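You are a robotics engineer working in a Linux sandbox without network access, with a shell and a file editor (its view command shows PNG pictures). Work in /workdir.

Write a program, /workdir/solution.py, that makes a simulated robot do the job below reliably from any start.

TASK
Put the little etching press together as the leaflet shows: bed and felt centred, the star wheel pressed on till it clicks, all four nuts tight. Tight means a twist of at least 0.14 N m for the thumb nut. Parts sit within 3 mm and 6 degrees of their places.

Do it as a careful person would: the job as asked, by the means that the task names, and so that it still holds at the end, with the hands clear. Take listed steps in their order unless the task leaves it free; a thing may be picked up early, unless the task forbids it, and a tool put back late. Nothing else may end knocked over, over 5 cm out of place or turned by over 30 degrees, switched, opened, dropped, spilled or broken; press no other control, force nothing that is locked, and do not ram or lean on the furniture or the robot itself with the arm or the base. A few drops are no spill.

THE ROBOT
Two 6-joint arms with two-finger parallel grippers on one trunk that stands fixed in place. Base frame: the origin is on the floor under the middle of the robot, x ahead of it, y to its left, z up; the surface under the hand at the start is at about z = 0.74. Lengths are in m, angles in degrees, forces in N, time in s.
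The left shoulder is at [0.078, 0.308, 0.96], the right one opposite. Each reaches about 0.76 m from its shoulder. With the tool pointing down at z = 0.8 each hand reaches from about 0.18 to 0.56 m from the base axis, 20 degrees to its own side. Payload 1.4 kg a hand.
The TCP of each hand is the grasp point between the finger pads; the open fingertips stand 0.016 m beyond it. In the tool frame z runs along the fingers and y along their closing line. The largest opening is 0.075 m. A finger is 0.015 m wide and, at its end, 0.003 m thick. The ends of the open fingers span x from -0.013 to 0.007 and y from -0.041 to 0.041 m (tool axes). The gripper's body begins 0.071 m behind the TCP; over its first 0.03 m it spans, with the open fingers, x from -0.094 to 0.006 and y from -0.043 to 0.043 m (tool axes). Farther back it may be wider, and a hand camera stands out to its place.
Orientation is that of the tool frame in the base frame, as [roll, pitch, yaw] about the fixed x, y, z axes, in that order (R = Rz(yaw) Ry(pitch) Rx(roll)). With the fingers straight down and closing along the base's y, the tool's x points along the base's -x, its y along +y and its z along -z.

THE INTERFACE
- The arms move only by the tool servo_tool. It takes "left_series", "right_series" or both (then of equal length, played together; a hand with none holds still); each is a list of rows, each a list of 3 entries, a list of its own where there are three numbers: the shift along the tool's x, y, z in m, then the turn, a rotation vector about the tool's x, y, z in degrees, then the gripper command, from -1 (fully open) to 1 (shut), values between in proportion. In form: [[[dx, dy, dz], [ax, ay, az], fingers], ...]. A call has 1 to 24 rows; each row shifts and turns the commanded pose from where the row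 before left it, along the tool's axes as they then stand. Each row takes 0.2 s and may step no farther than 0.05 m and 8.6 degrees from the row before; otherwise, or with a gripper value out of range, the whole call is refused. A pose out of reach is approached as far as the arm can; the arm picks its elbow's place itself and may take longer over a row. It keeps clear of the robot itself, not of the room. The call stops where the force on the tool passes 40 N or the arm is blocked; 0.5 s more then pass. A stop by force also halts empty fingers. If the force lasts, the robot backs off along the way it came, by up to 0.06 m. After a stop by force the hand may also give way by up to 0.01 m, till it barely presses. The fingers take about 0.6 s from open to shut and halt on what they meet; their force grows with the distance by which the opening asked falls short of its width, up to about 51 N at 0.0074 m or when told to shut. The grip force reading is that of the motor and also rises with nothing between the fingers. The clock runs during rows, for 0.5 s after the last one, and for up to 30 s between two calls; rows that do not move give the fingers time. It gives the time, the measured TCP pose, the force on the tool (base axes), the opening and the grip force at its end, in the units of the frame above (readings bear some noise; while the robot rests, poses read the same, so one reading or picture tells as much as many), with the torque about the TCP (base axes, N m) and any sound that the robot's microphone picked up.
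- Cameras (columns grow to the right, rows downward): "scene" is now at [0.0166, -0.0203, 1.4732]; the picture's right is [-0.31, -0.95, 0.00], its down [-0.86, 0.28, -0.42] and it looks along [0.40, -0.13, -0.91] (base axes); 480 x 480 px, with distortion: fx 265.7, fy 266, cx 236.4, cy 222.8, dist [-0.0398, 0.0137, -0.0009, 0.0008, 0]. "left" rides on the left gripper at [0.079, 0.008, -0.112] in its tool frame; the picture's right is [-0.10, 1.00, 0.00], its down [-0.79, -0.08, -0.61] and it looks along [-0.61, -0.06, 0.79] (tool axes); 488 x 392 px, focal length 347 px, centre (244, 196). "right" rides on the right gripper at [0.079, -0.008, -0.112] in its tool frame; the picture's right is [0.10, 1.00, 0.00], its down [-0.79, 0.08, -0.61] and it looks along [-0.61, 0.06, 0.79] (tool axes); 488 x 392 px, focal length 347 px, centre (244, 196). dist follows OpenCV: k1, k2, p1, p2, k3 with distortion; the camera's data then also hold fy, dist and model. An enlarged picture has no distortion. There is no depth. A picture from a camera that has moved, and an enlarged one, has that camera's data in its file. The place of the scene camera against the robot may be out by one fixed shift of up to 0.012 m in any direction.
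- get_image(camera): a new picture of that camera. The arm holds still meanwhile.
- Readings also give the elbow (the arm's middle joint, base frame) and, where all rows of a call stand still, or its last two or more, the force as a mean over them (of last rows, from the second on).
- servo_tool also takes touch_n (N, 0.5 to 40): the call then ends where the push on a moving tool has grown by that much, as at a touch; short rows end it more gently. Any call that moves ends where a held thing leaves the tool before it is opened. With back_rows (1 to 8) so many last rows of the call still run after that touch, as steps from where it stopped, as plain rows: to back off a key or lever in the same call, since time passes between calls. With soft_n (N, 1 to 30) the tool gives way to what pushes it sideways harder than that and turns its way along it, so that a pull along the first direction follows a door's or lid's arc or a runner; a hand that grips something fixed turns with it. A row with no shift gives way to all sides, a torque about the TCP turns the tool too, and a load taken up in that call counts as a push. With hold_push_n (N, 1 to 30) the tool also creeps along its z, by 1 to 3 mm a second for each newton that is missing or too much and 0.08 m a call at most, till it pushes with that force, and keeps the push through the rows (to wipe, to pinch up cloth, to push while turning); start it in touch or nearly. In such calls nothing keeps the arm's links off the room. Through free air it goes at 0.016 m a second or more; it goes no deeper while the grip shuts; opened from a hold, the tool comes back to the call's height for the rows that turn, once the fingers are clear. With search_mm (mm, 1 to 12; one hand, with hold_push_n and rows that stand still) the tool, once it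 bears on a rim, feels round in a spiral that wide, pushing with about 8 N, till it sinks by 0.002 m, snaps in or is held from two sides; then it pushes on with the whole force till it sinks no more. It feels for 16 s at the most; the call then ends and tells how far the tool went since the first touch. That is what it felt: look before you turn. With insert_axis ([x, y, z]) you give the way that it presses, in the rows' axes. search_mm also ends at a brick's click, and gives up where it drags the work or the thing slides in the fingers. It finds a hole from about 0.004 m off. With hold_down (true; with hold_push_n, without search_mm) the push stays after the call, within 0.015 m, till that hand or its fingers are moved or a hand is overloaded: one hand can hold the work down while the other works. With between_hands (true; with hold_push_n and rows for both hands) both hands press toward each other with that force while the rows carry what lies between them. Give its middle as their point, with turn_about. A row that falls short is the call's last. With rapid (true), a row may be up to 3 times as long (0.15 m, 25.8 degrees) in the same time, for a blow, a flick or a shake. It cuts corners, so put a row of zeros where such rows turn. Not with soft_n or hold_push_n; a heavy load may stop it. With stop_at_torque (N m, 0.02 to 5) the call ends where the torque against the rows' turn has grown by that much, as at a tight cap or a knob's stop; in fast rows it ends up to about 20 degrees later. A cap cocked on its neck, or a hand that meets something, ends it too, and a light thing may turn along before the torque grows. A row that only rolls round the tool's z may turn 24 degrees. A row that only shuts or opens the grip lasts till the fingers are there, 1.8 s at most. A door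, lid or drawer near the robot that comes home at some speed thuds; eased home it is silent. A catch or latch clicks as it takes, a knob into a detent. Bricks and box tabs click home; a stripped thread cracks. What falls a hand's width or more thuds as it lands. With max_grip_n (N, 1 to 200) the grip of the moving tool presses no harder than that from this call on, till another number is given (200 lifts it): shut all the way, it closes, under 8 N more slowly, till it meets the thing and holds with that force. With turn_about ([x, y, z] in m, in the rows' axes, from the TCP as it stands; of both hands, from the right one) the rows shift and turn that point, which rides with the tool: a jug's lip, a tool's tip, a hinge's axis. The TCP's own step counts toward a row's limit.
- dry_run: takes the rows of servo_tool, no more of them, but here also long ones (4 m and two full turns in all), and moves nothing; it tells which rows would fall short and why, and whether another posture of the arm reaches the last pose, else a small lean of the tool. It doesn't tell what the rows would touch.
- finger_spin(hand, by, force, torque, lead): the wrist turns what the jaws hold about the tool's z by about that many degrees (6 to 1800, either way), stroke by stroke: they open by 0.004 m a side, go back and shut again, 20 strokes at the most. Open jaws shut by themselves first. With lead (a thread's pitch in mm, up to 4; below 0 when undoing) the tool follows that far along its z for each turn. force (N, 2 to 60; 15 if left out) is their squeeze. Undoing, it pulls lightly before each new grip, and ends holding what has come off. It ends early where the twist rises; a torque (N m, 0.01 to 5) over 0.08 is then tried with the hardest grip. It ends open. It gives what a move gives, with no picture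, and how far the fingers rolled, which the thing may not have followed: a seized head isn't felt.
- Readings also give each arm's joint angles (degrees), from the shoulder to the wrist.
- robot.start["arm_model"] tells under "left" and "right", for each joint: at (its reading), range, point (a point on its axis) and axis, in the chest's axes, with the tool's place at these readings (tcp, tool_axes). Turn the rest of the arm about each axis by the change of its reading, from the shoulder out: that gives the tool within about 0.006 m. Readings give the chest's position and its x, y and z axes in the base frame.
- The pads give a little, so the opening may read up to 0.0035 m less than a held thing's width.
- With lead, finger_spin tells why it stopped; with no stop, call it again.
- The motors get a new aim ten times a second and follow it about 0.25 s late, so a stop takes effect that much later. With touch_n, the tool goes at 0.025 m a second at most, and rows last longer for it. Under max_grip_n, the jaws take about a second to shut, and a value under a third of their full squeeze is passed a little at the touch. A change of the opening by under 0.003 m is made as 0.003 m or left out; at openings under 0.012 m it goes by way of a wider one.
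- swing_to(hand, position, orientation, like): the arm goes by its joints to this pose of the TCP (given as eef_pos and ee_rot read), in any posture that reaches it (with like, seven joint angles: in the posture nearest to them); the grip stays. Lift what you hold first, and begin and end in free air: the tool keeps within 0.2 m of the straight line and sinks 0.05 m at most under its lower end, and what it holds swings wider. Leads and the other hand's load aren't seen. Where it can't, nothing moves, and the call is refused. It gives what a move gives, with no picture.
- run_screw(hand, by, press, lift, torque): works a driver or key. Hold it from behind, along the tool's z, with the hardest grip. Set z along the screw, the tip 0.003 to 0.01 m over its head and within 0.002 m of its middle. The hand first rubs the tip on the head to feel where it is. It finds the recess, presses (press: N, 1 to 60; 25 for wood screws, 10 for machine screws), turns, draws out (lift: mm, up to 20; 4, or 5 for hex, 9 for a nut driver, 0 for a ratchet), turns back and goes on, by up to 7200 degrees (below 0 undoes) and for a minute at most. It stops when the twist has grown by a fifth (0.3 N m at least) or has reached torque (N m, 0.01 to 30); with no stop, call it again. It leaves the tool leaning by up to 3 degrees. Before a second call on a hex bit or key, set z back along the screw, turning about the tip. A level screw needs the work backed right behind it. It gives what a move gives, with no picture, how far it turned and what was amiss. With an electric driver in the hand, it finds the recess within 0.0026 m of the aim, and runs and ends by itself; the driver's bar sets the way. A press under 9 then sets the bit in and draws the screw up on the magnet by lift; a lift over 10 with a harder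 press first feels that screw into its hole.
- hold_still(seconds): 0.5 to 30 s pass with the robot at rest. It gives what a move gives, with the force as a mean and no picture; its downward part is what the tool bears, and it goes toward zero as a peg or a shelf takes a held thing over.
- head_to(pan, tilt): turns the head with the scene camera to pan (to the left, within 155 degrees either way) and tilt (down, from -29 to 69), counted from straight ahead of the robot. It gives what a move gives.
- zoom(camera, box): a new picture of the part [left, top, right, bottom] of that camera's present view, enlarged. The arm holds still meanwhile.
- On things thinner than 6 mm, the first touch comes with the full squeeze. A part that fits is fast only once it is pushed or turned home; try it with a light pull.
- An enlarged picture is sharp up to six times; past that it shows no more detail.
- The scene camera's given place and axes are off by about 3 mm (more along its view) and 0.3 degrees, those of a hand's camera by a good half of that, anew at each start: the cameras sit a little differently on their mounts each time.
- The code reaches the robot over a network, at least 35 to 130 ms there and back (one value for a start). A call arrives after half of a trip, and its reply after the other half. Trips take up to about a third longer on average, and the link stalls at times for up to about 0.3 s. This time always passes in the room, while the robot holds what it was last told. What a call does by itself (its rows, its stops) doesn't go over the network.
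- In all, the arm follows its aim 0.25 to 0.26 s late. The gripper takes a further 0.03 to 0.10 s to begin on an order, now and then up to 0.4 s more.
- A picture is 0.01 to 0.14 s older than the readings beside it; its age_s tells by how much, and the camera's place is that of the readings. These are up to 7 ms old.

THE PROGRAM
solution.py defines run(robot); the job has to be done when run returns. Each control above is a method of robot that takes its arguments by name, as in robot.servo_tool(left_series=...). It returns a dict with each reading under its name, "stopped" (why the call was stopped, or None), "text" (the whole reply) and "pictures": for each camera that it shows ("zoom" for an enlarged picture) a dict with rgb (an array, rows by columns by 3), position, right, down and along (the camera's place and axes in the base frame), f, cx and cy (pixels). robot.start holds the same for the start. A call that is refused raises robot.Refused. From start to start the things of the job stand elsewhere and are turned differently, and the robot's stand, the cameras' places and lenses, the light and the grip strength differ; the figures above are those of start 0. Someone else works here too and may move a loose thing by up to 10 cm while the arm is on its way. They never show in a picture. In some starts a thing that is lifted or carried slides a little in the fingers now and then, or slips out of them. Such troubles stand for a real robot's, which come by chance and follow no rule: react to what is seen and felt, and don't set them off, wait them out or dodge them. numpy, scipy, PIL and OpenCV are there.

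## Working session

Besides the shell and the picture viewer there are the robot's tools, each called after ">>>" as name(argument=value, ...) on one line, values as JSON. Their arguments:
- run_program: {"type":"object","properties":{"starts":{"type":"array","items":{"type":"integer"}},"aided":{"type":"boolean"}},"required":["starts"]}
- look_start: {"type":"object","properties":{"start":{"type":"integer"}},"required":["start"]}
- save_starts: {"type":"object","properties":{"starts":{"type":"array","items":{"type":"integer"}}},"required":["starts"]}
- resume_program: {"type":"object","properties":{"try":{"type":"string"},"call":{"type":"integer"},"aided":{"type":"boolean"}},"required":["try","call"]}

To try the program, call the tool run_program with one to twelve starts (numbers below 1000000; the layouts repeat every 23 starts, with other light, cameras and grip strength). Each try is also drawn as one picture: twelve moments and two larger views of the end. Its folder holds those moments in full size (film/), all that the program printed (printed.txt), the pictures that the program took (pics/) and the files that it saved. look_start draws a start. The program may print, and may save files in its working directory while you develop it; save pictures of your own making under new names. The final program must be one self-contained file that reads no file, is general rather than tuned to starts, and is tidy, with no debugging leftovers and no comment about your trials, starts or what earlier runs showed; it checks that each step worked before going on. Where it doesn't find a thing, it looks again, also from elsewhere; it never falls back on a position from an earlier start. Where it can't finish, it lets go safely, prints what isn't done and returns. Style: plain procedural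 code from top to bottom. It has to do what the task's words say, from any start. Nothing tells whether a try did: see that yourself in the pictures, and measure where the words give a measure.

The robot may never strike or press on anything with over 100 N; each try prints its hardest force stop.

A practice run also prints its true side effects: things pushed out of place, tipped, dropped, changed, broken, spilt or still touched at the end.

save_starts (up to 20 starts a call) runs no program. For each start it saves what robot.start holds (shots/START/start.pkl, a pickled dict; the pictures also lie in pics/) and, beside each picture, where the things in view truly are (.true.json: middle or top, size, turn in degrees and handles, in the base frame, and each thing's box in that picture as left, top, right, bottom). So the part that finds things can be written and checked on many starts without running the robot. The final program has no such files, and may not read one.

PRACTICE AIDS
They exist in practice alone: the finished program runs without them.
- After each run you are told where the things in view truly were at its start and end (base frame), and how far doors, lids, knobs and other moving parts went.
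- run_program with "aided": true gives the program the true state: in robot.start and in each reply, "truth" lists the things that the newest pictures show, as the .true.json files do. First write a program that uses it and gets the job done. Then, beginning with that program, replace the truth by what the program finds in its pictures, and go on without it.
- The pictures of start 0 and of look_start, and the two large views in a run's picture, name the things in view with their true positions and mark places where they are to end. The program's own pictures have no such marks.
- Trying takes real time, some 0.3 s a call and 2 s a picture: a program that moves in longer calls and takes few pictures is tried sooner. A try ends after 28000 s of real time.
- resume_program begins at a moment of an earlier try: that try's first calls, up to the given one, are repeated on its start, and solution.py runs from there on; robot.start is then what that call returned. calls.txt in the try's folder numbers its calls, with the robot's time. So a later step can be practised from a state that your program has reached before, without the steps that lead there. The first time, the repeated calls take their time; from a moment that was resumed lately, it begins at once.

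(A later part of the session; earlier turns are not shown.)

```bash
cd /workdir; for d in runs/047_* runs/049_*; do echo == $d; grep "centre \[\|push \|TROUBLE.*\(bed\|felt\)" $d/printed.txt | cut -c1-170; done
```

```text
== runs/047_start46
[876 t2081] centre [[-0.4, 1.8, 0.0], [0.2, 0.9, 0.0]]
[886 t2103] push bed [54. 28.  0.] left 3.2 open 13.6 [ 0.4 -0.  -5.   0.2 -0.1  0.2] [0.8 0.  1.8]
[888 t2106] push reach 2.2 [ 0.9  0.6 -0.4  0.1 -0.  -0.1]
[892 t2109] push bed [54. 28.  0.] left 1.0 open 13.9 [-0.6 -4.  -2.1 -0.2  0.6 -1.4] [-0.93 -0.32  0.16]
[894 t2112] push reach 0.5 [ 0.4  0.8  1.  -0.  -0.  -0.5]
[898 t2116] push bed [54. 28.  0.] left 1.2 open 13.0 [-0.1  0.1  0.5 -0.   0.1 -0.4] [1.02 0.76 0.42]
[900 t2119] push reach 1.2 [-0.8  0.8 -0.9 -0.2  0.1 -0.1]
[911 t2145] centre [[-0.7, 0.8, 0.0], [-0.2, -0.2, 0.0]]
[1751 t3799] centre [[-4.2, 1.0, 0.0], [-3.6, 0.2, 0.0]]
[1759 t3815] push bed [-100.    0.    0.] left 4.2 open 14.6 [ 0.7  1.  -4.6  0.1 -0.3  0.5] [-1.7 -1.4  2.3]
[1761 t3818] push reach 4.8 [ 1.1  1.6 -0.5  0.5 -0.3 -0. ]
[1765 t3822] push bed [-100.    0.    0.] left 1.1 open 15.5 [ 5.5  1.6 -0.3  0.6 -0.5  0. ] [ 1.37  1.79 -0.69]
[1767 t3825] push reach 1.8 [ 0.5  0.4 -0.1 -0.1 -0.1 -0. ]
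[1771 t3829] push bed [-100.    0.    0.] left 0.4 open 13.0 [ 0.1 -2.2 -0.5 -0.5  0.1  0. ] [-0.33 -0.18 -0.04]
[1780 t3853] centre [[-0.5, 0.9, 0.0], [-0.1, 0.1, 0.0]]
[1827 t3945] centre [[-0.4, 0.9, 0.0], [0.3, 0.2, 0.0]]
[1946 t4110] centre [[-0.5, 1.0, 0.0], [0.2, 0.3, 0.0]]
== runs/047_start47
[616 t1077] centre [[-14.6, 1.1, 0.0], [-12.2, 0.4, 0.0]]
[616 t1077] TROUBLE no way to push the bed or the felt to the middle ['attempt', 'f', 'centre_felt', 'carry_out']
Trouble: no way to push the bed or the felt to the middle
[616 t1077] TROUBLE no way to push the bed or the felt to the middle ['attempt', 'f', 'centre_felt', 'carry_out']
Trouble: no way to push the bed or the felt to the middle
[1249 t2377] centre [[-13.5, 0.2, 0.0], [-11.7, 0.1, 0.0]]
[1257 t2395] push bed [-100.    0.    0.] left 10.0 open 13.6 [ 0.7  1.5 -2.8 -0.  -0.5  0.2] [ 2.4  1.5 -0.8]
[1259 t2398] push reach 13.4 [-3.3 -2.2 -3.7 -0.3  0.8  0. ]
[1263 t2403] push bed [-100.    0.    0.] left 7.3 open 14.5 [-6.2 -2.8 -4.8 -0.2  1.  -0.1] [-2.89 -0.96  0.1 ]
[1265 t2407] push reach 8.6 [-1.3  0.1 -1.2 -0.2  0.1  0.1]
[1269 t2411] push bed [-100.    0.    0.] left 2.1 open 14.5 [-4.7 -1.1 -1.  -0.1  0.1 -0.1] [ 0.15 -0.06 -0.11]
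[1271 t2414] push reach 3.2 [-0.7  0.8 -0.8 -0.3  0.   0. ]
[1282 t2439] centre [[-6.6, -0.3, 0.0], [-5.3, 0.0, 0.0]]
[1290 t2454] push bed [-100.    0.    0.] left 5.9 open 15.4 [-0.4  0.6 -6.4 -0.1 -0.   0.1] [-2.5  0.   0.5]
[1292 t2457] push reach 8.9 [-3.  -1.8 -1.4 -0.5  0.6 -0.1]
[1296 t2461] push bed [-100.    0.    0.] left 3.9 open 14.2 [-3.4 -0.6 -0.9 -0.5  0.3 -0.1] [0.84 0.42 0.24]
[1298 t2464] push reach 5.6 [-1.4 -0.8  0.1 -0.2  0.1 -0. ]
[1302 t2468] push bed [-100.    0.    0.] left 3.9 open 14.2 [-2.4 -1.2 -1.1 -0.4  0.3 -0. ] [-1.48 -0.54  0.14]
[1304 t2471] push reach 4.5 [ 0.2 -0.2 -1.1 -0.1  0.1 -0.1]
[1315 t2497] centre [[-4.1, -0.1, 0.0], [-2.7, -0.1, 0.0]]
[1323 t2512] push bed [-100.    0.    0.] left 3.4 open 15.1 [ 0.7  0.5 -4.4 -0.2 -0.   0. ] [-5.6 -2.4  0.6]
[1325 t2515] push reach 4.5 [-1.2 -1.2 -1.4 -0.1  0.7  0. ]
[1329 t2519] push bed [-100.    0.    0.] left 3.2 open 15.1 [-1.9 -0.9 -2.4 -0.2  0.8  0.1] [-1.04 -0.53 -0.03]
[1331 t2522] push reach 4.1 [-0.4 -1.  -0.6 -0.3  0.2 -0. ]
[1335 t2525] push bed [-100.    0.    0.] left 2.5 open 14.2 [-1.4 -0.5 -0.9 -0.4  0.2  0. ] [-0.28 -0.07 -0.01]
[1337 t2528] push reach 2.3 [ 1.1 -0.2  1.6 -0.1 -0.1  0.1]
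[1348 t2554] centre [[-3.2, -0.3, 0.0], [-2.0, -0.3, 0.0]]
[1488 t2826] centre [[-2.9, -0.5, 0.0], [-2.1, -0.5, 0.0]]
[1496 t2842] push bed [-100.    0.    0.] left 2.5 open 14.2 [-0.5 -0.6 -4.3  0.1 -0.1  0.2] [-3.4 -1.8  0.1]
[1498 t2846] push reach 2.9 [-1.6  2.1  1.2  0.2 -0.1  0.1]
[1502 t2849] push bed [-100.    0.    0.] left 3.2 open 15.4 [-1.1  2.4  1.4 -0.1 -0.   0. ] [ 1.16  0.78 -0.54]
[1504 t2852] push reach 6.8 [-3.4 -0.4 -4.4 -0.6  0.6 -0.1]
[1508 t2856] push bed [-100.    0.    0.] left 3.3 open 16.2 [-1.5  0.8 -4.3 -0.6  0.3 -0.1] [-2.47 -0.9  -0.02]
[1510 t2859] push reach 3.2 [ 0.7  0.4  0.5  0.1  0.1 -0.1]
[1521 t2887] centre [[-3.1, -0.5, 0.0], [-2.1, -0.5, 0.0]]
[1529 t2902] push bed [-100.    0.    0.] left 2.6 open 15.1 [-0.6 -0.6 -5.9  0.1  0.2  0. ] [-0.3 -0.7  1.3]
[1531 t2905] push reach 4.6 [-2.3 -0.5 -0.5  0.1  0.3 -0.1]
[1535 t2909] push bed [-100.    0.    0.] left 2.5 open 15.4 [-2.8 -0.2 -0.9 -0.1  0.4 -0. ] [-0.24 -0.18  0.17]
[1537 t2912] push reach 2.7 [-0.2  0.7 -0.7 -0.3  0.  -0.1]
[1541 t2916] push bed [-100.    0.    0.] left 2.1 open 14.5 [-1.9 -0.1 -2.7 -0.5  0.3 -0.1] [-2.94 -1.2  -0.26]
[1543 t2919] push reach 3.2 [-0.2 -0.3  0.4  0.1  0.  -0.1]
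[1556 t2947] centre [[-2.2, -0.3, 0.0], [-1.4, -0.4, 0.0]]
[1564 t2962] push bed [-100.    0.    0.] left 1.8 open 15.4 [-1.1 -1.2 -4.3 -0.4  0.1 -0.1] [-4.9 -2.1 -0.1]
[1566 t2965] push reach 2.3 [-0.7 -0.8 -1.7 -0.1  0.2 -0.1]
[1570 t2969] push bed [-100.    0.    0.] left 1.8 open 14.8 [-2.4 -0.6 -3.  -0.2  0.4 -0.1] [-2.23 -0.95  0.38]
[1572 t2972] push reach 2.0 [ 0.3 -0.9 -0.6 -0.2 -0.1 -0.2]
[1576 t2976] push bed [-100.    0.    0.] left 1.8 open 15.7 [-0.7 -1.1 -2.3 -0.3  0.1 -0.1] [-1.63 -0.65  0.42]
[1578 t2979] push reach 3.3 [-0.5 -0.8  0.2 -0.   0.2 -0.1]
[1591 t3006] centre [[-2.1, -0.3, 0.0], [-1.5, -0.4, 0.0]]
[1708 t3180] centre [[-1.9, -0.3, 0.0], [-1.5, -0.4, 0.0]]
== runs/047_start53
[748 t1454] centre [[0.7, 1.2, 0.0], [0.2, 0.7, 0.0]]
[756 t1474] TROUBLE the fingers do not get to the bed ['attempt', 'f', 'centre_sideways', 'carry_out']
[768 t1505] TROUBLE the fingers do not get to the bed ['attempt', 'f', 'centre_sideways', 'carry_out']
[1469 t2931] centre [[0.4, 1.2, 0.0], [-0.1, 0.5, 0.0]]
[1568 t3117] centre [[0.5, 1.3, 0.0], [0.0, 0.5, 0.0]]
[1758 t3467] centre [[0.3, 1.2, 0.0], [-0.0, 0.4, 0.0]]
== runs/047_start56
[603 t1091] centre [[1.0, 0.7, 0.0], [-0.2, -1.8, 0.0]]
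[613 t1114] push felt [-54. -27.  -0.] left 3.2 open 14.0 [ 0.6 -0.2 -5.9  0.2  0.1  0. ] [0.1 0.  1.2]
[615 t1117] push reach 2.0 [-0.1 -0.8  0.6 -0.1  0.2 -0.1]
[619 t1120] push felt [-54. -27.  -0.] left 0.6 open 14.6 [-1.5  2.6  0.1 -0.1  0.3 -1.2] [-0.03 -0.27 -0.5 ]
[628 t1150] centre [[0.8, 0.9, 0.0], [0.3, -0.0, 0.0]]
[1394 t2586] centre [[-4.2, 1.8, 0.0], [-4.4, 0.9, 0.0]]
[1402 t2604] push bed [-100.    0.    0.] left 4.2 open 14.6 [ 0.5 -0.3 -6.1  0.1 -0.3 -0. ] [-0.2 -0.1  1.5]
[1404 t2606] push reach 3.7 [-0.1  0.2 -1.   0.  -0.2 -0. ]
[1408 t2610] push bed [-100.    0.    0.] left 3.6 open 14.9 [ 2.  -1.3  0.1 -0.2 -0.3 -0.2] [ 0.8  -0.78 -0.4 ]
[1410 t2613] push reach 5.1 [ 1.3 -1.9  0.6 -0.4 -0.1 -0. ]
[1414 t2617] push bed [-100.    0.    0.] left 0.3 open 15.8 [ 5.1 -1.6  0.4 -0.4 -0.1 -0.1] [ 1.23 -1.24 -0.01]
[1585 t2974] centre [[-0.2, 1.8, 0.0], [-1.0, 0.8, 0.0]]
[1801 t3398] centre [[-0.2, 1.9, 0.0], [-1.0, 0.8, 0.0]]
== runs/047_start57
[614 t1026] centre [[1.3, 1.4, 0.0], [-1.6, 0.6, 0.0]]
[624 t1044] push bed [54. 28.  0.] left 2.6 open 36.0 [-0.5  0.2 -6.3  0.1  0.2  0.1] [ 0.6 -0.1  0.2]
[626 t1046] push reach 0.3 [-3.1  1.2 -3.1  0.1  0.8 -0.2]
[630 t1050] push bed [54. 28.  0.] left -0.2 open 37.0 [-1.  -1.9 -2.3  0.   0.6 -1.5] [ 0.33 -0.13 -0.33]
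[639 t1073] centre [[0.7, -0.8, 0.0], [-2.0, -1.5, 0.0]]
[650 t1094] push felt [ 54. -27.   0.] left 2.8 open 12.9 [-2.2 -0.1 -3.6 -0.1  0.3  0.1] [-5.   2.9 -0.9]
[652 t1097] push reach 3.9 [-3.5  0.7 -0.  -0.1  0.5  0. ]
[656 t1101] push felt [ 54. -27.   0.] left 1.5 open 14.2 [-0.   1.   3.2 -0.9 -0.3  1.9] [-0.22  0.36  0.02]
[658 t1104] push reach 1.4 [-1.4 -0.7 -1.6 -0.1  0.5  0. ]
[662 t1109] push felt [ 54. -27.   0.] left 1.3 open 13.2 [ 0.6 -0.3 -1.5 -0.8  0.4  1.2] [ 1.35 -0.46  0.17]
[664 t1112] push reach 3.2 [-1.   0.9  1.2  0.   0.5 -0.1]
[677 t1141] centre [[0.8, 0.7, 0.0], [-2.4, 1.5, 0.0]]
[688 t1162] push felt [-54.  27.   0.] left 2.6 open 15.8 [ 0.2  0.8 -5.3 -0.4 -0.1  0.1] [0.3 0.4 1.6]
[690 t1165] push reach 2.6 [-0.6 -0.5  0.2 -0.3  0.  -0.1]
[694 t1169] push felt [-54.  27.   0.] left 1.2 open 13.9 [ 2.1 -5.   0.8 -0.7  0.3  1.1] [ 0.75 -0.85 -0.79]
[696 t1172] push reach 0.2 [-1.2  0.9 -1.2  0.3  0.   0.1]
[700 t1175] push felt [-54.  27.   0.] left -1.9 open 15.8 [-1.6 -2.3 -2.7  0.1  0.3  1.1] [-0.89  0.33  0.16]
[707 t1199] centre [[1.5, -0.7, 0.0], [-1.1, -2.6, 0.0]]
[715 t1215] push felt [-70.   0.   0.] left 2.6 open 35.6 [-0.4  0.9 -5.1  0.1  0.3  0.1] [-0.3  1.   1.8]
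[717 t1218] push reach 1.7 [-0.8  1.  -0.9  0.2  0.3  0.1]
[721 t1221] push felt [-70.   0.   0.] left 1.3 open 37.6 [ 0.3  1.  -0.8  0.2  0.3 -0. ] [-0.1  -0.12  0.08]
[723 t1224] push reach 0.7 [-1.   0.6 -1.  -0.   0.2 -0.1]
[727 t1228] push felt [-70.   0.   0.] left 1.6 open 35.6 [-1.1  0.8 -1.  -0.2  0.2 -0.4] [ 0.35 -0.22  0.73]
[729 t1231] push reach 1.3 [-1.2  0.2  0.1 -0.4  0.3  0. ]
[740 t1258] centre [[3.6, -0.3, 0.0], [2.4, -2.1, 0.0]]
[1388 t2462] centre [[3.3, -0.1, 0.0], [2.0, -1.8, 0.0]]
[1396 t2478] push bed [100.   0.   0.] left 2.0 open 13.9 [ 2.   0.3 -4.8  0.1 -0.3  0.1] [ 2.  -0.4  0.6]
[1398 t2481] push reach 3.3 [-1.8 -0.  -2.7  0.2  0.6 -0.1]
[1402 t2485] push bed [100.   0.   0.] left 2.1 open 12.9 [-2.6  0.5 -4.3  0.   0.9 -0.1] [-3.25  0.73  0.31]
[1404 t2488] push reach 2.7 [-0.8  1.4 -0.5  0.   0.2 -0.1]
[1408 t2491] push bed [100.   0.   0.] left 1.9 open 13.9 [-0.6  0.6  0.9 -0.2  0.1 -0.3] [-0.02  0.18 -0.22]
[1410 t2494] push reach 3.3 [-0.7  0.1 -0.6 -0.2  0.2 -0. ]
[1423 t2522] centre [[3.1, -0.8, 0.0], [1.8, -2.1, 0.0]]
[1431 t2537] push bed [100.   0.   0.] left 1.8 open 12.9 [ 1.  -0.7 -3.6 -0.  -0.2  0. ] [1.2 0.4 1.9]
[1433 t2540] push reach 3.6 [-2.5  1.  -0.8  0.1  0.3  0.1]
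[1437 t2543] push bed [100.   0.   0.] left 1.4 open 12.9 [-4.4  0.8 -3.7  0.   0.5 -0.1] [-1.98  0.42 -0.09]
[1439 t2546] push reach 0.3 [ 1.6 -0.8  0.7  0.  -0.3 -0.1]
[1443 t2550] push bed [100.   0.   0.] left 0.9 open 12.9 [ 2.2 -2.6  2.3 -0.4 -0.5 -0.3] [ 2.91 -0.74 -0.25]
[1445 t2553] push reach 4.3 [-3.   1.  -2.7 -0.   0.6  0.1]
[1458 t2580] centre [[1.7, -1.0, 0.0], [1.2, -2.1, 0.0]]
[1680 t3005] centre [[1.7, -0.7, 0.0], [1.4, -1.9, 0.0]]
[1910 t3363] centre [[1.4, -0.6, 0.0], [1.1, -1.8, 0.0]]
== runs/047_start59
[516 t876] centre [[-0.5, 0.5, 0.0], [-3.0, -0.1, 0.0]]
[524 t895] push felt [-70.   0.   0.] left 2.5 open 13.5 [-0.3  0.6 -4.3 -0.2 -0.2  0. ] [-0.6  0.5  1.3]
[526 t898] push reach 1.8 [-0.4  0.3 -0.5  0.   0.1  0.1]
[530 t902] push felt [-70.   0.   0.] left 0.2 open 15.6 [ 0.6  0.5 -0.6  0.1 -0.  -0.3] [1.05 1.61 0.05]
[539 t928] centre [[-0.5, 0.5, 0.0], [-0.9, -0.1, 0.0]]
[1241 t2315] centre [[-0.5, 0.3, 0.0], [-0.9, -0.5, 0.0]]
[1423 t2685] centre [[-0.4, 0.3, 0.0], [-0.7, -0.5, 0.0]]
[1589 t3014] centre [[-0.4, 0.3, 0.0], [-0.8, -0.5, 0.0]]
== runs/049_start41
[1385 t2358] centre [[0.3, -2.2, 0.0], [0.7, 1.1, 0.0]]
[1398 t2384] push bed [ 54. -28.   0.] [0.  3.6 0. ] left 4.0 reach 2.1 [-1.3  0.7  0.3  0.1  0.6 -0.2]
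[1402 t2387] push reach 2.1 left 3.9 [-2.   1.  -1.7  0.1  0.5 -0.3] [-0.02  0.06  0.21]
[1406 t2391] push reach 4.1 left 1.5 [-1.5  3.5 -1.4  0.1  0.5  0.8] [-0.01 -0.15  0.3 ]
[1410 t2395] push reach 5.7 left 0.3 [ 1.   4.9 -0.8  0.1  0.5  1.6] [-0.12  0.08 -0.2 ]
[1417 t2418] centre [[0.0, -0.3, 0.0], [0.3, 2.9, 0.0]]
[1429 t2440] push felt [54. 27.  0.] [-0.  -4.7 -0. ] left 4.5 reach 1.5 [-2.9  0.5 -0.9  0.1  0.3 -0.1]
[1433 t2444] push reach 1.5 left 2.8 [-0.7 -1.6  0.7 -0.1 -0.1 -0.9] [0.48 0.11 0.18]
[1437 t2448] push reach 3.5 left 1.0 [ 0.  -3.5  1.3 -0.1 -0.2 -1.6] [ 0.2   0.26 -0.06]
[1441 t2452] push reach 4.5 left 0.7 [-2.3  1.3 -1.   0.6  0.2 -1.7] [-1.2  -0.05 -0.54]
[1445 t2456] push reach 5.3 left 1.1 [-3.2  3.8 -1.4  0.6  0.2 -0.9] [ 0.59 -0.66  2.12]
[1449 t2461] push reach 6.3 left 2.2 [-3.4  7.5 -0.6  1.3  0.2  0.6] [ 0.83 -0.94  2.29]
[1453 t2465] push reach 8.3 left 2.9 [-3.8  1.4 -1.   0.9  0.3 -0.6] [-0.93  0.34  1.13]
[1457 t2471] push reach 10.3 left 3.0 [-3.3  3.1 -0.   0.7  0.1  0.5] [-0.17 -0.04  1.42]
[1466 t2499] centre [[0.2, 1.1, 0.0], [1.0, 2.9, 0.0]]
[1481 t2526] push felt [54. 27.  0.] [-0.  -4.7 -0. ] left 4.6 reach 1.1 [-0.8  1.  -1.   0.   0.4 -0.1]
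[1485 t2530] push reach 1.1 left 1.0 [-1.3 -2.1 -1.6  0.1  0.5 -1.5] [-0.55  0.62 -0.34]
[1489 t2533] push reach 2.1 left 0.8 [ 0.  -2.6 -1.5 -0.1  0.2 -1.5] [-1.49  0.91 -0.11]
[1493 t2537] push reach 2.9 left 0.7 [ 0.  -2.5 -1.5 -0.1  0.2 -1.5] [-0.72  0.51 -0.1 ]
[1497 t2541] push reach 3.5 left 0.4 [ 0.1 -2.6 -1.6 -0.   0.3 -1.5] [-0.42  0.52  0.  ]
[1506 t2568] centre [[0.3, 1.3, 0.0], [0.7, 0.1, 0.0]]
[2191 t3938] centre [[-3.2, -0.1, 0.0], [-2.4, -0.8, 0.0]]
[2202 t3959] push bed [-100.    0.    0.] [2.5 0.  0. ] left 1.9 reach -0.7 [-0.1  1.7 -0.6 -0.   0.1  0. ]
[2206 t3962] push reach -0.7 left 1.8 [ 0.4  1.4 -0.3 -0.   0.2  0. ] [ 0.   -0.05 -0.35]
[2210 t3965] push reach 1.1 left 0.9 [ 1.8  1.3 -0.1 -0.1  0.2  0. ] [-0.05  0.04  0.11]
[2214 t3969] push reach 2.0 left 0.6 [ 2.3  1.5 -0.1 -0.1  0.2  0. ] [-0.41  0.63 -0.06]
[2223 t3996] centre [[-2.1, -0.2, 0.0], [-1.3, -0.6, 0.0]]
[2234 t4015] push bed [-100.    0.    0.] [1.5 0.  0. ] left 1.9 reach -0.5 [ 0.1  0.3 -0.  -0.2  0.3 -0.3]
[2238 t4019] push reach -0.5 left 1.7 [ 0.1  0.4 -0.  -0.1  0.4 -0.3] [-0.03  0.31  0.27]
[2242 t4022] push reach 1.3 left 0.9 [ 0.7  0.8 -0.3 -0.   0.5 -0.3] [-0.93  1.21 -0.15]
[2246 t4026] push reach 2.2 left 0.2 [ 1.6  1.2 -0.2 -0.1  0.4 -0.4] [-0.76  0.64  0.49]
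[2255 t4051] centre [[-0.9, -0.1, 0.0], [-0.2, -0.5, 0.0]]
[2346 t4214] centre [[-1.2, -0.2, 0.0], [-1.2, -0.6, 0.0]]
[2485 t4430] centre [[-1.3, -0.1, 0.0], [-1.3, -0.5, 0.0]]
== runs/049_start45
[438 t806] TROUBLE the felt slipped out of the right hand ['insert', 'travel', 'servo', 'lose_load']
[482 t890] centre [[1.1, 1.9, 0.0], [-0.2, -0.9, 0.0]]
[489 t905] TROUBLE the fingers do not get to the bed ['f', 'centre_sideways', 'carry_out', 'reach_beside']
[506 t941] push bed [-54.  28.   0.] [-0.  -3.4 -0. ] left 3.5 reach 0.8 [11.1  0.4 -0.5 -0.5 -1.8  1.1]
[510 t945] push reach 0.8 left 2.5 [0.8 5.2 2.4 0.6 0.7 0.7] [-2.15  0.48  0.26]
[514 t949] push reach 2.8 left -1.4 [-1.9  2.3  1.8  0.8  1.9  1.4] [-1.82  0.67  1.38]
[523 t975] centre [[1.8, 0.5, 0.0], [-0.1, 0.3, 0.0]]
[534 t998] push felt [-70.   0.   0.] [2. 0. 0.] left 1.2 reach -0.0 [ 1.2  1.  -0.9 -0.2  0.2 -0.2]
[538 t1002] push reach -0.0 left -1.6 [ 4.2  1.  -1.2 -0.4  0.3  0.2] [0.26 0.45 0.13]
[547 t1029] centre [[1.9, -0.4, 0.0], [4.0, -1.4, 0.0]]
[558 t1048] push felt [70.  0.  0.] [-2. -0. -0.] left 2.5 reach -0.8 [0.9 0.6 0.7 0.1 0.2 0.2]
[562 t1052] push reach -0.8 left 2.1 [1.9 1.  1.3 0.2 0.2 0.2] [-1.32 -1.01 -0.12]
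[566 t1056] push reach 1.2 left 1.1 [-3.8 -0.  -3.1  0.   0.9  0.6] [-0.7  -0.23 -0.23]
[570 t1060] push reach 2.3 left -0.1 [-3.9  1.8 -0.8  0.3  0.7  0.8] [0.19 0.02 0.07]
[579 t1087] centre [[-0.7, -1.1, 0.0], [-1.0, -1.6, 0.0]]
[1143 t2248] centre [[-0.9, -1.6, 0.0], [-1.4, -2.1, 0.0]]
[1301 t2567] centre [[-0.8, -1.6, 0.0], [-0.9, -2.0, 0.0]]
[1507 t2973] centre [[-0.8, -1.6, 0.0], [-0.6, -1.9, 0.0]]
== runs/049_start50
[372 t685] TROUBLE the felt slipped out of the right hand ['slide', 'slide', 'servo', 'lose_load']
[478 t880] centre [[0.8, 1.4, 0.0], [3.5, -0.4, 0.0]]
[489 t903] push felt [70.  0.  0.] [-2.7 -0.  -0. ] left 2.3 reach 0.2 [-0.2  0.5  1.2  0.2 -0.   0.2]
[493 t907] push reach 0.2 left 2.2 [-0.8  0.   0.8  0.3  0.3  0.3] [-0.33 -0.05 -0.19]
[497 t911] push reach 2.2 left 3.1 [-2.2 -5.2  1.1  0.1  0.7  0.1] [2.06 1.29 1.95]
[501 t915] push reach 4.2 left 4.2 [-2.3 -5.3  1.1 -0.   0.8  0.3] [1.18 1.03 1.6 ]
[505 t920] push reach 6.2 left 3.1 [-0.2  1.3  1.1  0.2  0.8  0.4] [-0.75 -0.6   0.07]
[509 t925] push reach 8.2 left 2.4 [-1.   3.1 -0.7  0.2  1.   0.6] [-1.16 -0.93  0.3 ]
[518 t951] centre [[-4.6, 1.0, 0.0], [-1.8, -1.6, 0.0]]
[529 t970] push felt [70.  0.  0.] [-2.8 -0.  -0. ] left 2.5 reach 1.5 [ 1.   1.3  0.2 -0.1  0.   0. ]
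[533 t974] push reach 1.5 left 2.4 [ 0.6  1.1  0.1 -0.   0.3  0.1] [-1.76 -1.17 -0.79]
[537 t978] push reach 3.5 left 1.9 [0.8 1.7 0.1 0.1 0.4 0.1] [-1.63 -1.26 -0.75]
[541 t982] push reach 5.4 left 1.9 [1.2 2.1 0.5 0.3 0.5 0.2] [-0.44 -0.17 -0.5 ]
[545 t987] push reach 7.2 left 0.9 [1.6 5.  0.1 0.4 0.6 0.3] [-1.72 -1.   -0.97]
[549 t992] push reach 8.1 left 1.0 [1.3 4.9 0.  0.5 0.7 0.4] [-0.58 -0.24 -0.24]
[553 t997] push reach 9.2 left 1.0 [ 1.2  4.9 -0.   0.6  0.7  0.4] [-0.23 -0.09 -0.03]
[557 t1002] push reach 10.2 left 1.8 [0.7 2.  0.3 0.6 0.8 0.4] [-1.46 -0.83 -0.59]
[566 t1029] centre [[-4.6, 0.9, 0.0], [-2.5, -1.7, 0.0]]
[577 t1048] push felt [70.  0.  0.] [-2.1 -0.  -0. ] left 2.2 reach -0.3 [-0.6  0.1 -3.6  0.1  0.4 -0.1]
[581 t1052] push reach -0.3 left 2.2 [-0.4  0.3 -3.7  0.3  0.5 -0.1] [-0.9  -0.5  -0.74]
[585 t1056] push reach 1.7 left 2.0 [-0.5  0.3 -3.9  0.3  0.5  0. ] [-0.61 -0.24 -0.02]
[589 t1060] push reach 3.7 left 2.0 [-0.5  0.3 -4.   0.4  0.7  0.1] [-0.05  0.02  0.06]
[593 t1064] push reach 5.6 left 2.0 [-0.6  0.3 -4.   0.5  0.7  0.1] [-0.21  0.05 -0.07]
[597 t1069] push reach 7.6 left 1.7 [ 0.1  0.9 -3.5  0.6  0.6  0.1] [-0.38 -0.54 -0.32]
[606 t1094] centre [[-4.5, 1.1, 0.0], [-2.4, -1.6, 0.0]]
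[1201 t2268] centre [[-4.8, 2.4, 0.0], [-2.7, -0.3, 0.0]]
[1212 t2287] push bed [-54.  28.   0.] [-0.  -3.9 -0. ] left 3.7 reach 2.7 [-1.6 -0.3 -0.5 -0.1  0.   0.1]
[1216 t2291] push reach 2.7 left 3.6 [-2.9  0.1 -1.4 -0.1 -0.   0.1] [-4.09  0.84  0.09]
[1220 t2295] push reach 4.7 left 2.9 [-3.1  0.4 -0.8 -0.2 -0.2  0.6] [-1.01  0.14  0.23]
[1224 t2300] push reach 6.7 left 0.7 [-3.3  1.3  0.8 -0.2 -0.5  1.7] [-0.77  0.09 -0.19]
[1228 t2304] push reach 7.4 left -0.8 [-6.1  2.1 -0.  -0.1 -0.3  2.4] [-0.83  0.08  0.05]
[1237 t2329] centre [[-4.2, 0.4, 0.0], [-2.2, -2.2, 0.0]]
[1250 t2351] push felt [-54. -27.  -0.] [0.  3.6 0. ] left 3.2 reach 0.6 [-0.2 -0.3  0.3 -0.1 -0.   0.4]
[1254 t2354] push reach 0.6 left 3.3 [-0.5 -0.2 -0.1 -0.1 -0.   0.4] [ 0.46 -0.14 -0.17]
[1258 t2358] push reach 2.6 left 3.2 [-0.8  0.  -0.6 -0.1  0.1  0. ] [-1.02  0.29 -0.02]
[1262 t2363] push reach 4.6 left 2.9 [ 1.2  0.3 -1.2 -0.1 -0.2 -1. ] [-1.67  0.38  0.12]
[1266 t2367] push reach 6.6 left 2.9 [ 1.4  0.4 -0.6  0.1 -0.3 -0.6] [0.13 0.23 1.09]
[1270 t2372] push reach 8.6 left 2.4 [ 4.   0.6 -1.   0.  -0.3 -1.8] [-0.6   0.21  0.3 ]
[1279 t2398] centre [[-4.0, 2.9, 0.0], [-1.9, 0.7, 0.0]]
[1290 t2415] push bed [-100.    0.    0.] [4. 0. 0.] left 4.8 reach 3.0 [-1.9 -0.3 -0.4 -0.   0.  -0.3]
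[1294 t2420] push reach 3.0 left 3.5 [-1.3 -2.5  0.4 -0.1 -0.6 -0.3] [-1.41  0.62  0.14]
[1298 t2424] push reach 5.0 left 2.3 [-1.  -4.2  1.  -0.2 -1.  -0.2] [ 1.07 -0.27 -0.24]
[1302 t2428] push reach 7.0 left 1.6 [-1.1 -5.4  1.3 -0.1 -1.3 -0.2] [0.37 0.02 0.  ]
[1306 t2433] push reach 8.6 left 0.8 [-1.8 -6.3  1.   0.  -1.4 -0.2] [-0.18  0.15  0.  ]
[1310 t2438] push reach 9.4 left 0.7 [-1.6 -6.5  0.8  0.1 -1.6 -0.1] [-0.53  0.31 -0.09]
[1314 t2443] push reach 10.1 left -0.0 [-0.7 -7.4  1.4  0.1 -1.8  0. ] [-0.06  0.09  0.15]
[1323 t2467] centre [[1.4, 3.7, 0.0], [3.8, 1.6, 0.0]]
[1528 t2862] centre [[1.3, 3.5, 0.0], [3.1, 1.3, 0.0]]
[1736 t3183] centre [[1.3, 3.0, 0.0], [3.0, 0.9, 0.0]]
== runs/049_start51
[377 t696] centre [[-1.3, -1.0, 0.0], [-3.4, -0.5, 0.0]]
[388 t718] push felt [-70.   0.   0.] [2. 0. 0.] left 1.3 reach -1.8 [-1.   1.   0.7 -0.3 -0.6  0.2]
[392 t722] push reach -1.8 left 1.4 [-1.7  0.2  0.4 -0.5 -0.7  0.2] [ 0.11 -0.65 -0.03]
[396 t726] push reach -0.5 left 0.4 [-0.7  0.4  0.4 -0.6 -0.8  0.2] [-0.05 -0.08  0.02]
[405 t754] centre [[-1.3, -1.1, 0.0], [-2.6, -0.7, 0.0]]
[987 t1992] centre [[-1.3, -1.2, 0.0], [-2.8, -0.9, 0.0]]
[999 t2017] push bed [-100.    0.    0.] [1.9 0.  0. ] left 3.9 reach 1.1 [-1.3  3.5 -1.7  0.4  0.   0.1]
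[1003 t2020] push reach 1.1 left 4.8 [-0.2  0.5  0.6 -0.2 -0.3  0.1] [ 0.21 -0.44 -0.04]
[1007 t2024] push reach 3.1 left 4.8 [-0.7  1.6 -0.6 -0.1 -0.2  0.1] [ 0.46 -0.83 -0.28]
[1011 t2028] push reach 5.1 left 2.0 [ 2.5  3.6 -1.4  0.1 -0.4  0.1] [0.   0.23 0.16]
[1015 t2032] push reach 7.1 left 1.6 [ 3.   4.3 -1.8  0.2 -0.5  0.2] [-0.24  0.12  0.06]
[1019 t2037] push reach 8.7 left 1.3 [ 4.   4.6 -1.3  0.3 -0.6  0.2] [ 0.05 -0.21 -0.12]
[1023 t2042] push reach 10.0 left 0.5 [ 4.9  6.  -2.7  0.5 -0.6  0.2] [-0.54  1.04  0.25]
[1033 t2072] centre [[0.3, -1.0, 0.0], [-1.4, -0.6, 0.0]]
[1167 t2332] centre [[0.5, -1.0, 0.0], [-1.6, -0.7, 0.0]]
[1297 t2531] centre [[0.4, -1.0, 0.0], [-1.6, -0.8, 0.0]]
== runs/049_start54
[503 t922] centre [[-1.7, 1.2, 0.0], [-3.4, -0.5, 0.0]]
[514 t944] push felt [-70.   0.   0.] [1.6 0.  0. ] left 1.0 reach -1.3 [ 0.3 -0.5 -0.3 -0.2  0.   0. ]
[518 t947] push reach -1.3 left 0.9 [ 0.3 -0.4 -0.3 -0.1  0.   0.1] [ 0.    0.35 -0.23]
[522 t951] push reach -0.4 left 0.8 [ 1.2 -1.1  0.1 -0.3 -0.1  0.1] [ 0.46 -0.52  0.12]
[526 t954] push reach 0.4 left 0.7 [ 1.5 -1.6  1.  -0.4 -0.2  0.1] [-0.08  0.08  0.18]
[530 t958] push reach 1.1 left -0.0 [ 2.7 -1.7  1.1 -0.5 -0.3  0.1] [-0.03 -0.16  0.02]
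[539 t987] centre [[-1.8, 1.2, 0.0], [-2.5, -0.8, 0.0]]
[1259 t2398] centre [[-5.2, 2.1, 0.0], [-5.7, 0.4, 0.0]]
[1270 t2420] push bed [-54.  28.   0.] [-0.  -3.4 -0. ] left 3.1 reach 1.7 [ 1.  -0.9 -0.7 -0.1 -0.1 -0.1]
[1274 t2423] push reach 1.7 left 2.9 [ 0.8 -0.6 -1.6 -0.1  0.  -0.2] [-0.18  0.16 -0.05]
[1278 t2427] push reach 3.7 left 1.5 [ 1.1 -2.4 -1.8 -0.1  0.   0.7] [-0.35  0.61 -0.34]
[1282 t2432] push reach 5.2 left 0.4 [ 1.7 -4.4 -1.9 -0.2  0.   1.1] [ 0.34 -0.77 -0.46]
[1291 t2460] centre [[-4.6, 0.6, 0.0], [-5.2, -1.0, 0.0]]
[1302 t2480] push bed [-100.    0.    0.] [5.2 0.  0. ] left 5.7 reach 2.8 [-0.7  0.8 -0.2  0.1  0.2 -0.3]
[1306 t2484] push reach 2.8 left 4.4 [ 2.2  0.7  0.3 -0.3  0.1 -0.2] [ 0.66 -0.82  0.11]
[1310 t2488] push reach 4.8 left 2.6 [ 3.   2.9  0.  -0.1  0.5 -0.3] [-0.01  0.03 -0.17]
[1314 t2493] push reach 6.8 left 0.5 [ 5.   5.5 -1.1  0.1  0.5 -0.3] [-0.38  0.46 -0.04]
[1323 t2523] centre [[0.5, 0.3, 0.0], [-0.4, -0.8, 0.0]]
[1694 t3246] centre [[0.2, 0.4, 0.0], [-0.9, -1.0, 0.0]]
[1863 t3598] centre [[0.2, 0.6, 0.0], [-0.8, -0.9, 0.0]]
== runs/049_start63
[541 t947] centre [[-1.6, 1.2, 0.0], [-1.0, 0.1, 0.0]]
[1156 t2196] centre [[-3.2, 0.3, 0.0], [-1.8, -1.8, 0.0]]
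[1167 t2218] push bed [-100.    0.    0.] [1.8 0.  0. ] left 2.6 reach -0.9 [-0.9  1.9 -0.   0.1  0.4 -0.1]
[1171 t2221] push reach -0.9 left 2.7 [-0.4  1.2  0.8  0.   0.6 -0.2] [-0.6   0.83 -0.86]
[1175 t2224] push reach 1.1 left 2.6 [ 0.   1.3  1.1  0.   0.6 -0.2] [-0.04 -0.13  0.2 ]
[1179 t2228] push reach 3.1 left 0.8 [ 2.8  0.4  1.4 -0.2  0.5 -0.3] [ 0.8  -1.13 -0.56]
[1183 t2232] push reach 3.9 left 0.4 [ 3.5  0.1  1.5 -0.2  0.5 -0.3] [ 0.65 -0.82 -0.72]
[1192 t2261] centre [[-1.3, 0.7, 0.0], [0.1, -1.7, 0.0]]
[1309 t2482] centre [[-1.0, 0.7, 0.0], [-0.3, -1.8, 0.0]]
[1485 t2801] centre [[-1.0, 0.6, 0.0], [-0.2, -2.0, 0.0]]
```

```bash
cd /workdir; awk -F'[][ ]' '$2>=1528 && $2<=1560' runs/049_start50/printed.txt | cut -c1-220; echo ======; grep -n "bridge" runs/049_start54/printed.txt | cut -c1-200 | tail -40
```

```text
[1528 t2862] centre [[1.3, 3.5, 0.0], [3.1, 1.3, 0.0]]
[1532 t2874]    see right base True 0.70 n35 s1.9 [ 0.3 -2.   1.2 -0.  -0.1  0.1] 
[1532 t2874]    see right bed True 0.81 n42 s2.6 [-0.5 -0.5  1.3 -0.1 -0.1 -0.5] 
[1533 t2875]    slide right miss [-3.2 -3.  -1.7 -0.7  0.7 -0.3] F [-5.6 -2.8 -1.4]
[1534 t2876]    slide right miss [-0.3 -0.   0.1  0.1 -0.  -0.2] F [1.6 0.5 1.5]
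[1535 t2880]    slide right miss [ 4.   5.7 -2.2  1.4 -0.9  0.1] F [-2.3 -2.8  4.5]
[1536 t2881]    slide right miss [ 3.7  5.2 -1.1  1.3 -0.8  0.1] F [-6.  -5.9  9.7]
[1537 t2883] arrive [ 4.5  4.7 -8.1  0.8 -1.1 -0.4] 
[1538 t2883] follow_base () [ 444.   76.  744.   -0.    0. -103.]
[1538 t2883]    see right base True 0.74 n324 s3.0 [ 0.2  0.5  0.2  0.3 -0.  -0.2] 
[1538 t2883]    see right bed True 0.84 n181 s3.8 [-0.6  0.7  1.6  0.9 -0.1  0.4] 
[1539 t2887]   STOP servo_tool stopped in row 8 (right hand): the force on the tool passed its limit at 42 N (the readings are from after the stop)
[1539 t2887]   TEXT servo_tool stops so far: 1, the hardest at 42 N
[1539 t2887] TROUBLE the right hand has met something ['carry_out', 'reach_beside', 'g', 'arrive']
[1539 t2887] screw 0 0.4
[1540 t2890]   STOP servo_tool stopped in row 4 (right hand): the held thing left the tool
[1540 t2890]   TEXT servo_tool stops so far: 1, the hardest at 42 N
[1541 t2895]   TEXT servo_tool stops so far: 1, the hardest at 42 N
[1542 t2898]   TEXT servo_tool stops so far: 1, the hardest at 42 N
[1543 t2899]   TEXT servo_tool stops so far: 1, the hardest at 42 N
[1544 t2905]   TEXT servo_tool stops so far: 1, the hardest at 42 N
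[1545 t2908]   TEXT servo_tool stops so far: 1, the hardest at 42 N
[1546 t2908]    see left base False 0.00 n0  
[1546 t2908]    see left cheek True 0.71 n175 s3.4 [ 2.7 -3.4  0.   0.1 -0.1  0.3] 
[1546 t2908]    see left cheek False 0.00 n0  
[1546 t2908]    see left bridge False 0.00 n0  
[1546 t2908]    see left bridge True 0.85 n209 s2.3 [ 0.5 -0.5 -0.1  0.4 -0.2 -0.1] 
[1546 t2908]    see left drive False 0.00 n0  
[1546 t2908]    see left nut True 0.79 n198 s2.2 [-1.3  0.4  1.9 -0.1 -0.3 -5.3] 
[1546 t2908] measure True nut miss [-0.7  0.7 -1.7 -0.1  0.   0. ] in hand  
[1547 t2910]   TEXT servo_tool stops so far: 1, the hardest at 42 N
[1547 t2910]    slide left miss [-0.6  0.5 -4.5  0.2  0.1  0.2] F [-3.6  3.2 -1.8]
[1548 t2910]    see left nut True 0.79 n213 s3.3 [-1.8 -0.9  0.4  0.1  0.1 -1.7] 
[1549 t2912]   TEXT servo_tool stops so far: 1, the hardest at 42 N
[1549 t2912]    slide left miss [-0.3 -0.2  4.4 -0.  -0.   0.1] F [ 0.4  1.1 -1. ]
[1550 t2913]   TEXT servo_tool stops so far: 1, the hardest at 42 N
[1550 t2913]    slide left miss [-1.4  2.2  0.7  0.1  0.6  0.1] F [-0.6  0.3 -2.2]
[1551 t2914]   TEXT servo_tool stops so far: 1, the hardest at 42 N
[1551 t2914]    slide left miss [ 3.4 -2.1 -1.1 -0.5 -0.5 -0.2] F [ 4.  -2.4  1.7]
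[1552 t2916]   TEXT servo_tool stops so far: 1, the hardest at 42 N
[1552 t2916]    slide left miss [-0.9 -0.6 -2.1  0.1  0.3 -0.4] F [ 2.  -1.6  0.9]
[1553 t2918]   TEXT servo_tool stops so far: 1, the hardest at 42 N
[1553 t2918] stroke 0 - 26 [0.   0.   0.07] [ 3.  -2.5  5.9] open 22.4 [ 1.3 -1.7  0.5 -0.1 -0.5  1. ] h 1.09
[1554 t2920]   TEXT servo_tool stops so far: 1, the hardest at 42 N
[1554 t2920] stroke 0 - 52.0 [0.09 0.   0.05] [ 1.7 -1.3  4.6] open 22.4 [ 0.8 -2.8  0.2 -0.4 -0.1  0.7] h 1.09
[1555 t2922]   TEXT servo_tool stops so far: 1, the hardest at 42 N
[1555 t2922] stroke 0 - 78.0 [ 0.04 -0.13  0.05] [-5.7  2.  -0.3] open 22.4 [-0.1 -3.8  0.5 -0.7 -0.1  0.7] h 1.09
[1556 t2923]   TEXT servo_tool stops so far: 1, the hardest at 42 N
[1556 t2923] stroke 0 - 90 [ 0.03 -0.01  0.04] [-6.7  2.1  0.2] open 22.4 [-0.6 -3.8  0.6 -0.8 -0.   0.9] h 1.09
[1557 t2927]   TEXT servo_tool stops so far: 1, the hardest at 42 N
[1558 t2927]    see left nut True 0.75 n209 s1.3 [-1.6 -0.8  1.4 -0.  -0.2  5.3] 
[1559 t2928]   TEXT servo_tool stops so far: 1, the hardest at 42 N
[1559 t2928]    slide left miss [ 0.2 -1.2  1.1 -0.1 -0.1 -0.1] F [-2.   1.7 -0.7]
[1560 t2930]   TEXT servo_tool stops so far: 1, the hardest at 42 N
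[1560 t2930] stroke 0 - 26 [ 0.11 -0.07  0.15] [ 2.5 -3.5  4.5] open 22.4 [ 0.4 -1.5  0.6 -0.2  0.   1.8] h 0.95
======
2498:[1318 t2506]    see scene bridge True 0.63 n170 s2.8 [-11.4   0.2  17.5   0.    0.8  -0. ] 
2507:[1321 t2515]    see left bridge True 0.78 n171 s2.5 [ 0.1 -2.  -1.6 -0.2  0.3  0. ] 
2508:[1321 t2515]    see left bridge False 0.40 n46 s3.8 [-1.7 -1.7  2.6  0.1 -0.1 -0. ] 
2518:[1327 t2535]    see left bridge True 0.82 n98 s2.5 [-0.  -0.7 -0.3  0.  -0.3  0.5] 
2519:[1327 t2535]    see left bridge False 0.00 n0  
2561:[1372 t2634]    see right bridge False 0.00 n0  
2562:[1372 t2634]    see right bridge False 0.29 n89 s0.6 [ 0.1 -0.2 -0.1  0.   0.  -0.1] 
2588:[1401 t2690]    see left bridge True 0.78 n171 s1.5 [ 0.5  0.4 -0.5  2.3  3.3  0.9] 
2589:[1401 t2690]    see left bridge False 0.00 n0  
2645:[1461 t2821]    see right bridge True 0.85 n97 s1.5 [ 0.7  1.3 -0.9 -3.1 -1.2  1.1] 
2646:[1461 t2821]    see right bridge False 0.34 n154 s3.1 [-1.2 -0.8  0.2  0.6  0.  -0.5] 
2805:[1689 t3230]    see scene bridge True 0.53 n172 s2.4 [-16.6  -2.7  26.4   0.3  -1.4  -1.3] 
2806:[1689 t3230]    see scene bridge True 0.58 n172 s1.9 [-11.9   0.1  16.8   0.1   0.6   0.2] 
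2815:[1692 t3238]    see left bridge True 0.80 n159 s2.9 [-0.7 -2.2 -1.3  0.  -0.6 -0.6] 
2816:[1692 t3238]    see left bridge False 0.33 n98 s1.5 [ 0.4  2.   0.2  0.2 -0.  -0. ] 
2826:[1698 t3258]    see left bridge True 0.84 n100 s1.8 [ 0.  -0.4 -0.2  0.3  0.1  0.1] 
2827:[1698 t3258]    see left bridge False 0.00 n0  
2852:[1718 t3291]    see left bridge True 0.83 n127 s2.8 [-0.5 -0.   0.2 -0.1  0.8 -0.1] 
2853:[1718 t3291]    see left bridge False 0.60 n34 s3.8 [ 0.8  0.8 -2.2 -0.1 -0.   0. ] 
2871:[1729 t3307]    see left bridge True 0.84 n101 s1.4 [ 0.   0.3 -0.1  0.   0.1 -0.3] 
2872:[1729 t3307]    see left bridge False 0.00 n0  
2889:[1745 t3346]    see right bridge False 0.00 n0  
2890:[1745 t3346]    see right bridge False 0.46 n115 s4.6 [-2.2 -2.2  3.  -0.8  0.   0.1] 
2906:[1760 t3378]    see left bridge True 0.81 n126 s2.6 [ 0.   0.2 -0.3 -0.2  0.6 -0.1] 
2907:[1760 t3378]    see left bridge False 0.61 n37 s3.8 [ 0.6  0.9 -2.1  0.1  0.1  0. ] 
2923:[1775 t3414]    see right bridge True 0.85 n93 s3.0 [ 1.3  1.9 -1.9  0.1 -0.4  0.4] 
2924:[1775 t3414]    see right bridge False 0.34 n156 s2.5 [-1.2 -0.7  0.5  0.4 -0.5 -0.1] 
2946:[1797 t3454]    see left bridge True 0.84 n101 s0.8 [ 0.3  0.3 -0.4  0.   0.   0.1] 
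2947:[1797 t3454]    see left bridge False 0.00 n0  
2965:[1814 t3492]    see right bridge False 0.00 n0  
2966:[1814 t3492]    see right bridge False 0.28 n99 s0.6 [ 0.1 -0.  -0.2 -0.   0.1 -0.2] 
2983:[1830 t3524]    see left bridge True 0.75 n179 s2.1 [ 0.   0.2 -0.6 -0.1  0.4 -0. ] 
2984:[1830 t3524]    see left bridge False 0.00 n0  
3000:[1845 t3561]    see right bridge True 0.86 n79 s2.7 [ 1.3  2.1 -1.8  0.1 -0.3  0.3] 
3001:[1845 t3561]    see right bridge False 0.40 n158 s5.7 [-3.2 -3.3  3.4 -0.4  0.4 -0.9] 
3017:[1858 t3582]    see scene bridge True 0.73 n99 s1.2 [-5.  -0.7  7.8 -0.2  0.1 -0.1] 
3018:[1858 t3582]    see scene bridge True 0.60 n171 s1.6 [-12.7   0.2  18.4   0.    0.3   0.1] 
3027:[1861 t3590]    see left bridge True 0.79 n159 s2.0 [ 0.5 -0.9 -1.2 -0.  -0.3 -0.3] 
3028:[1861 t3590]    see left bridge False 0.29 n90 s1.0 [ 0.3 -0.6 -1.   0.2  0.  -0. ] 
3037:[1863 t3598] END [('cheek', [-0.9, -0.6, 0.0]), ('cheek', [-0.9, 0.7, -0.1]), ('bed', [-0.2, -0.6, 1.0]), ('bridge', [0.8, 0.3, 0.9]), ('bridge', [4.6, -2.1, -8.0]), ('felt', [1.0, 0.9, 0.7]), ('
```

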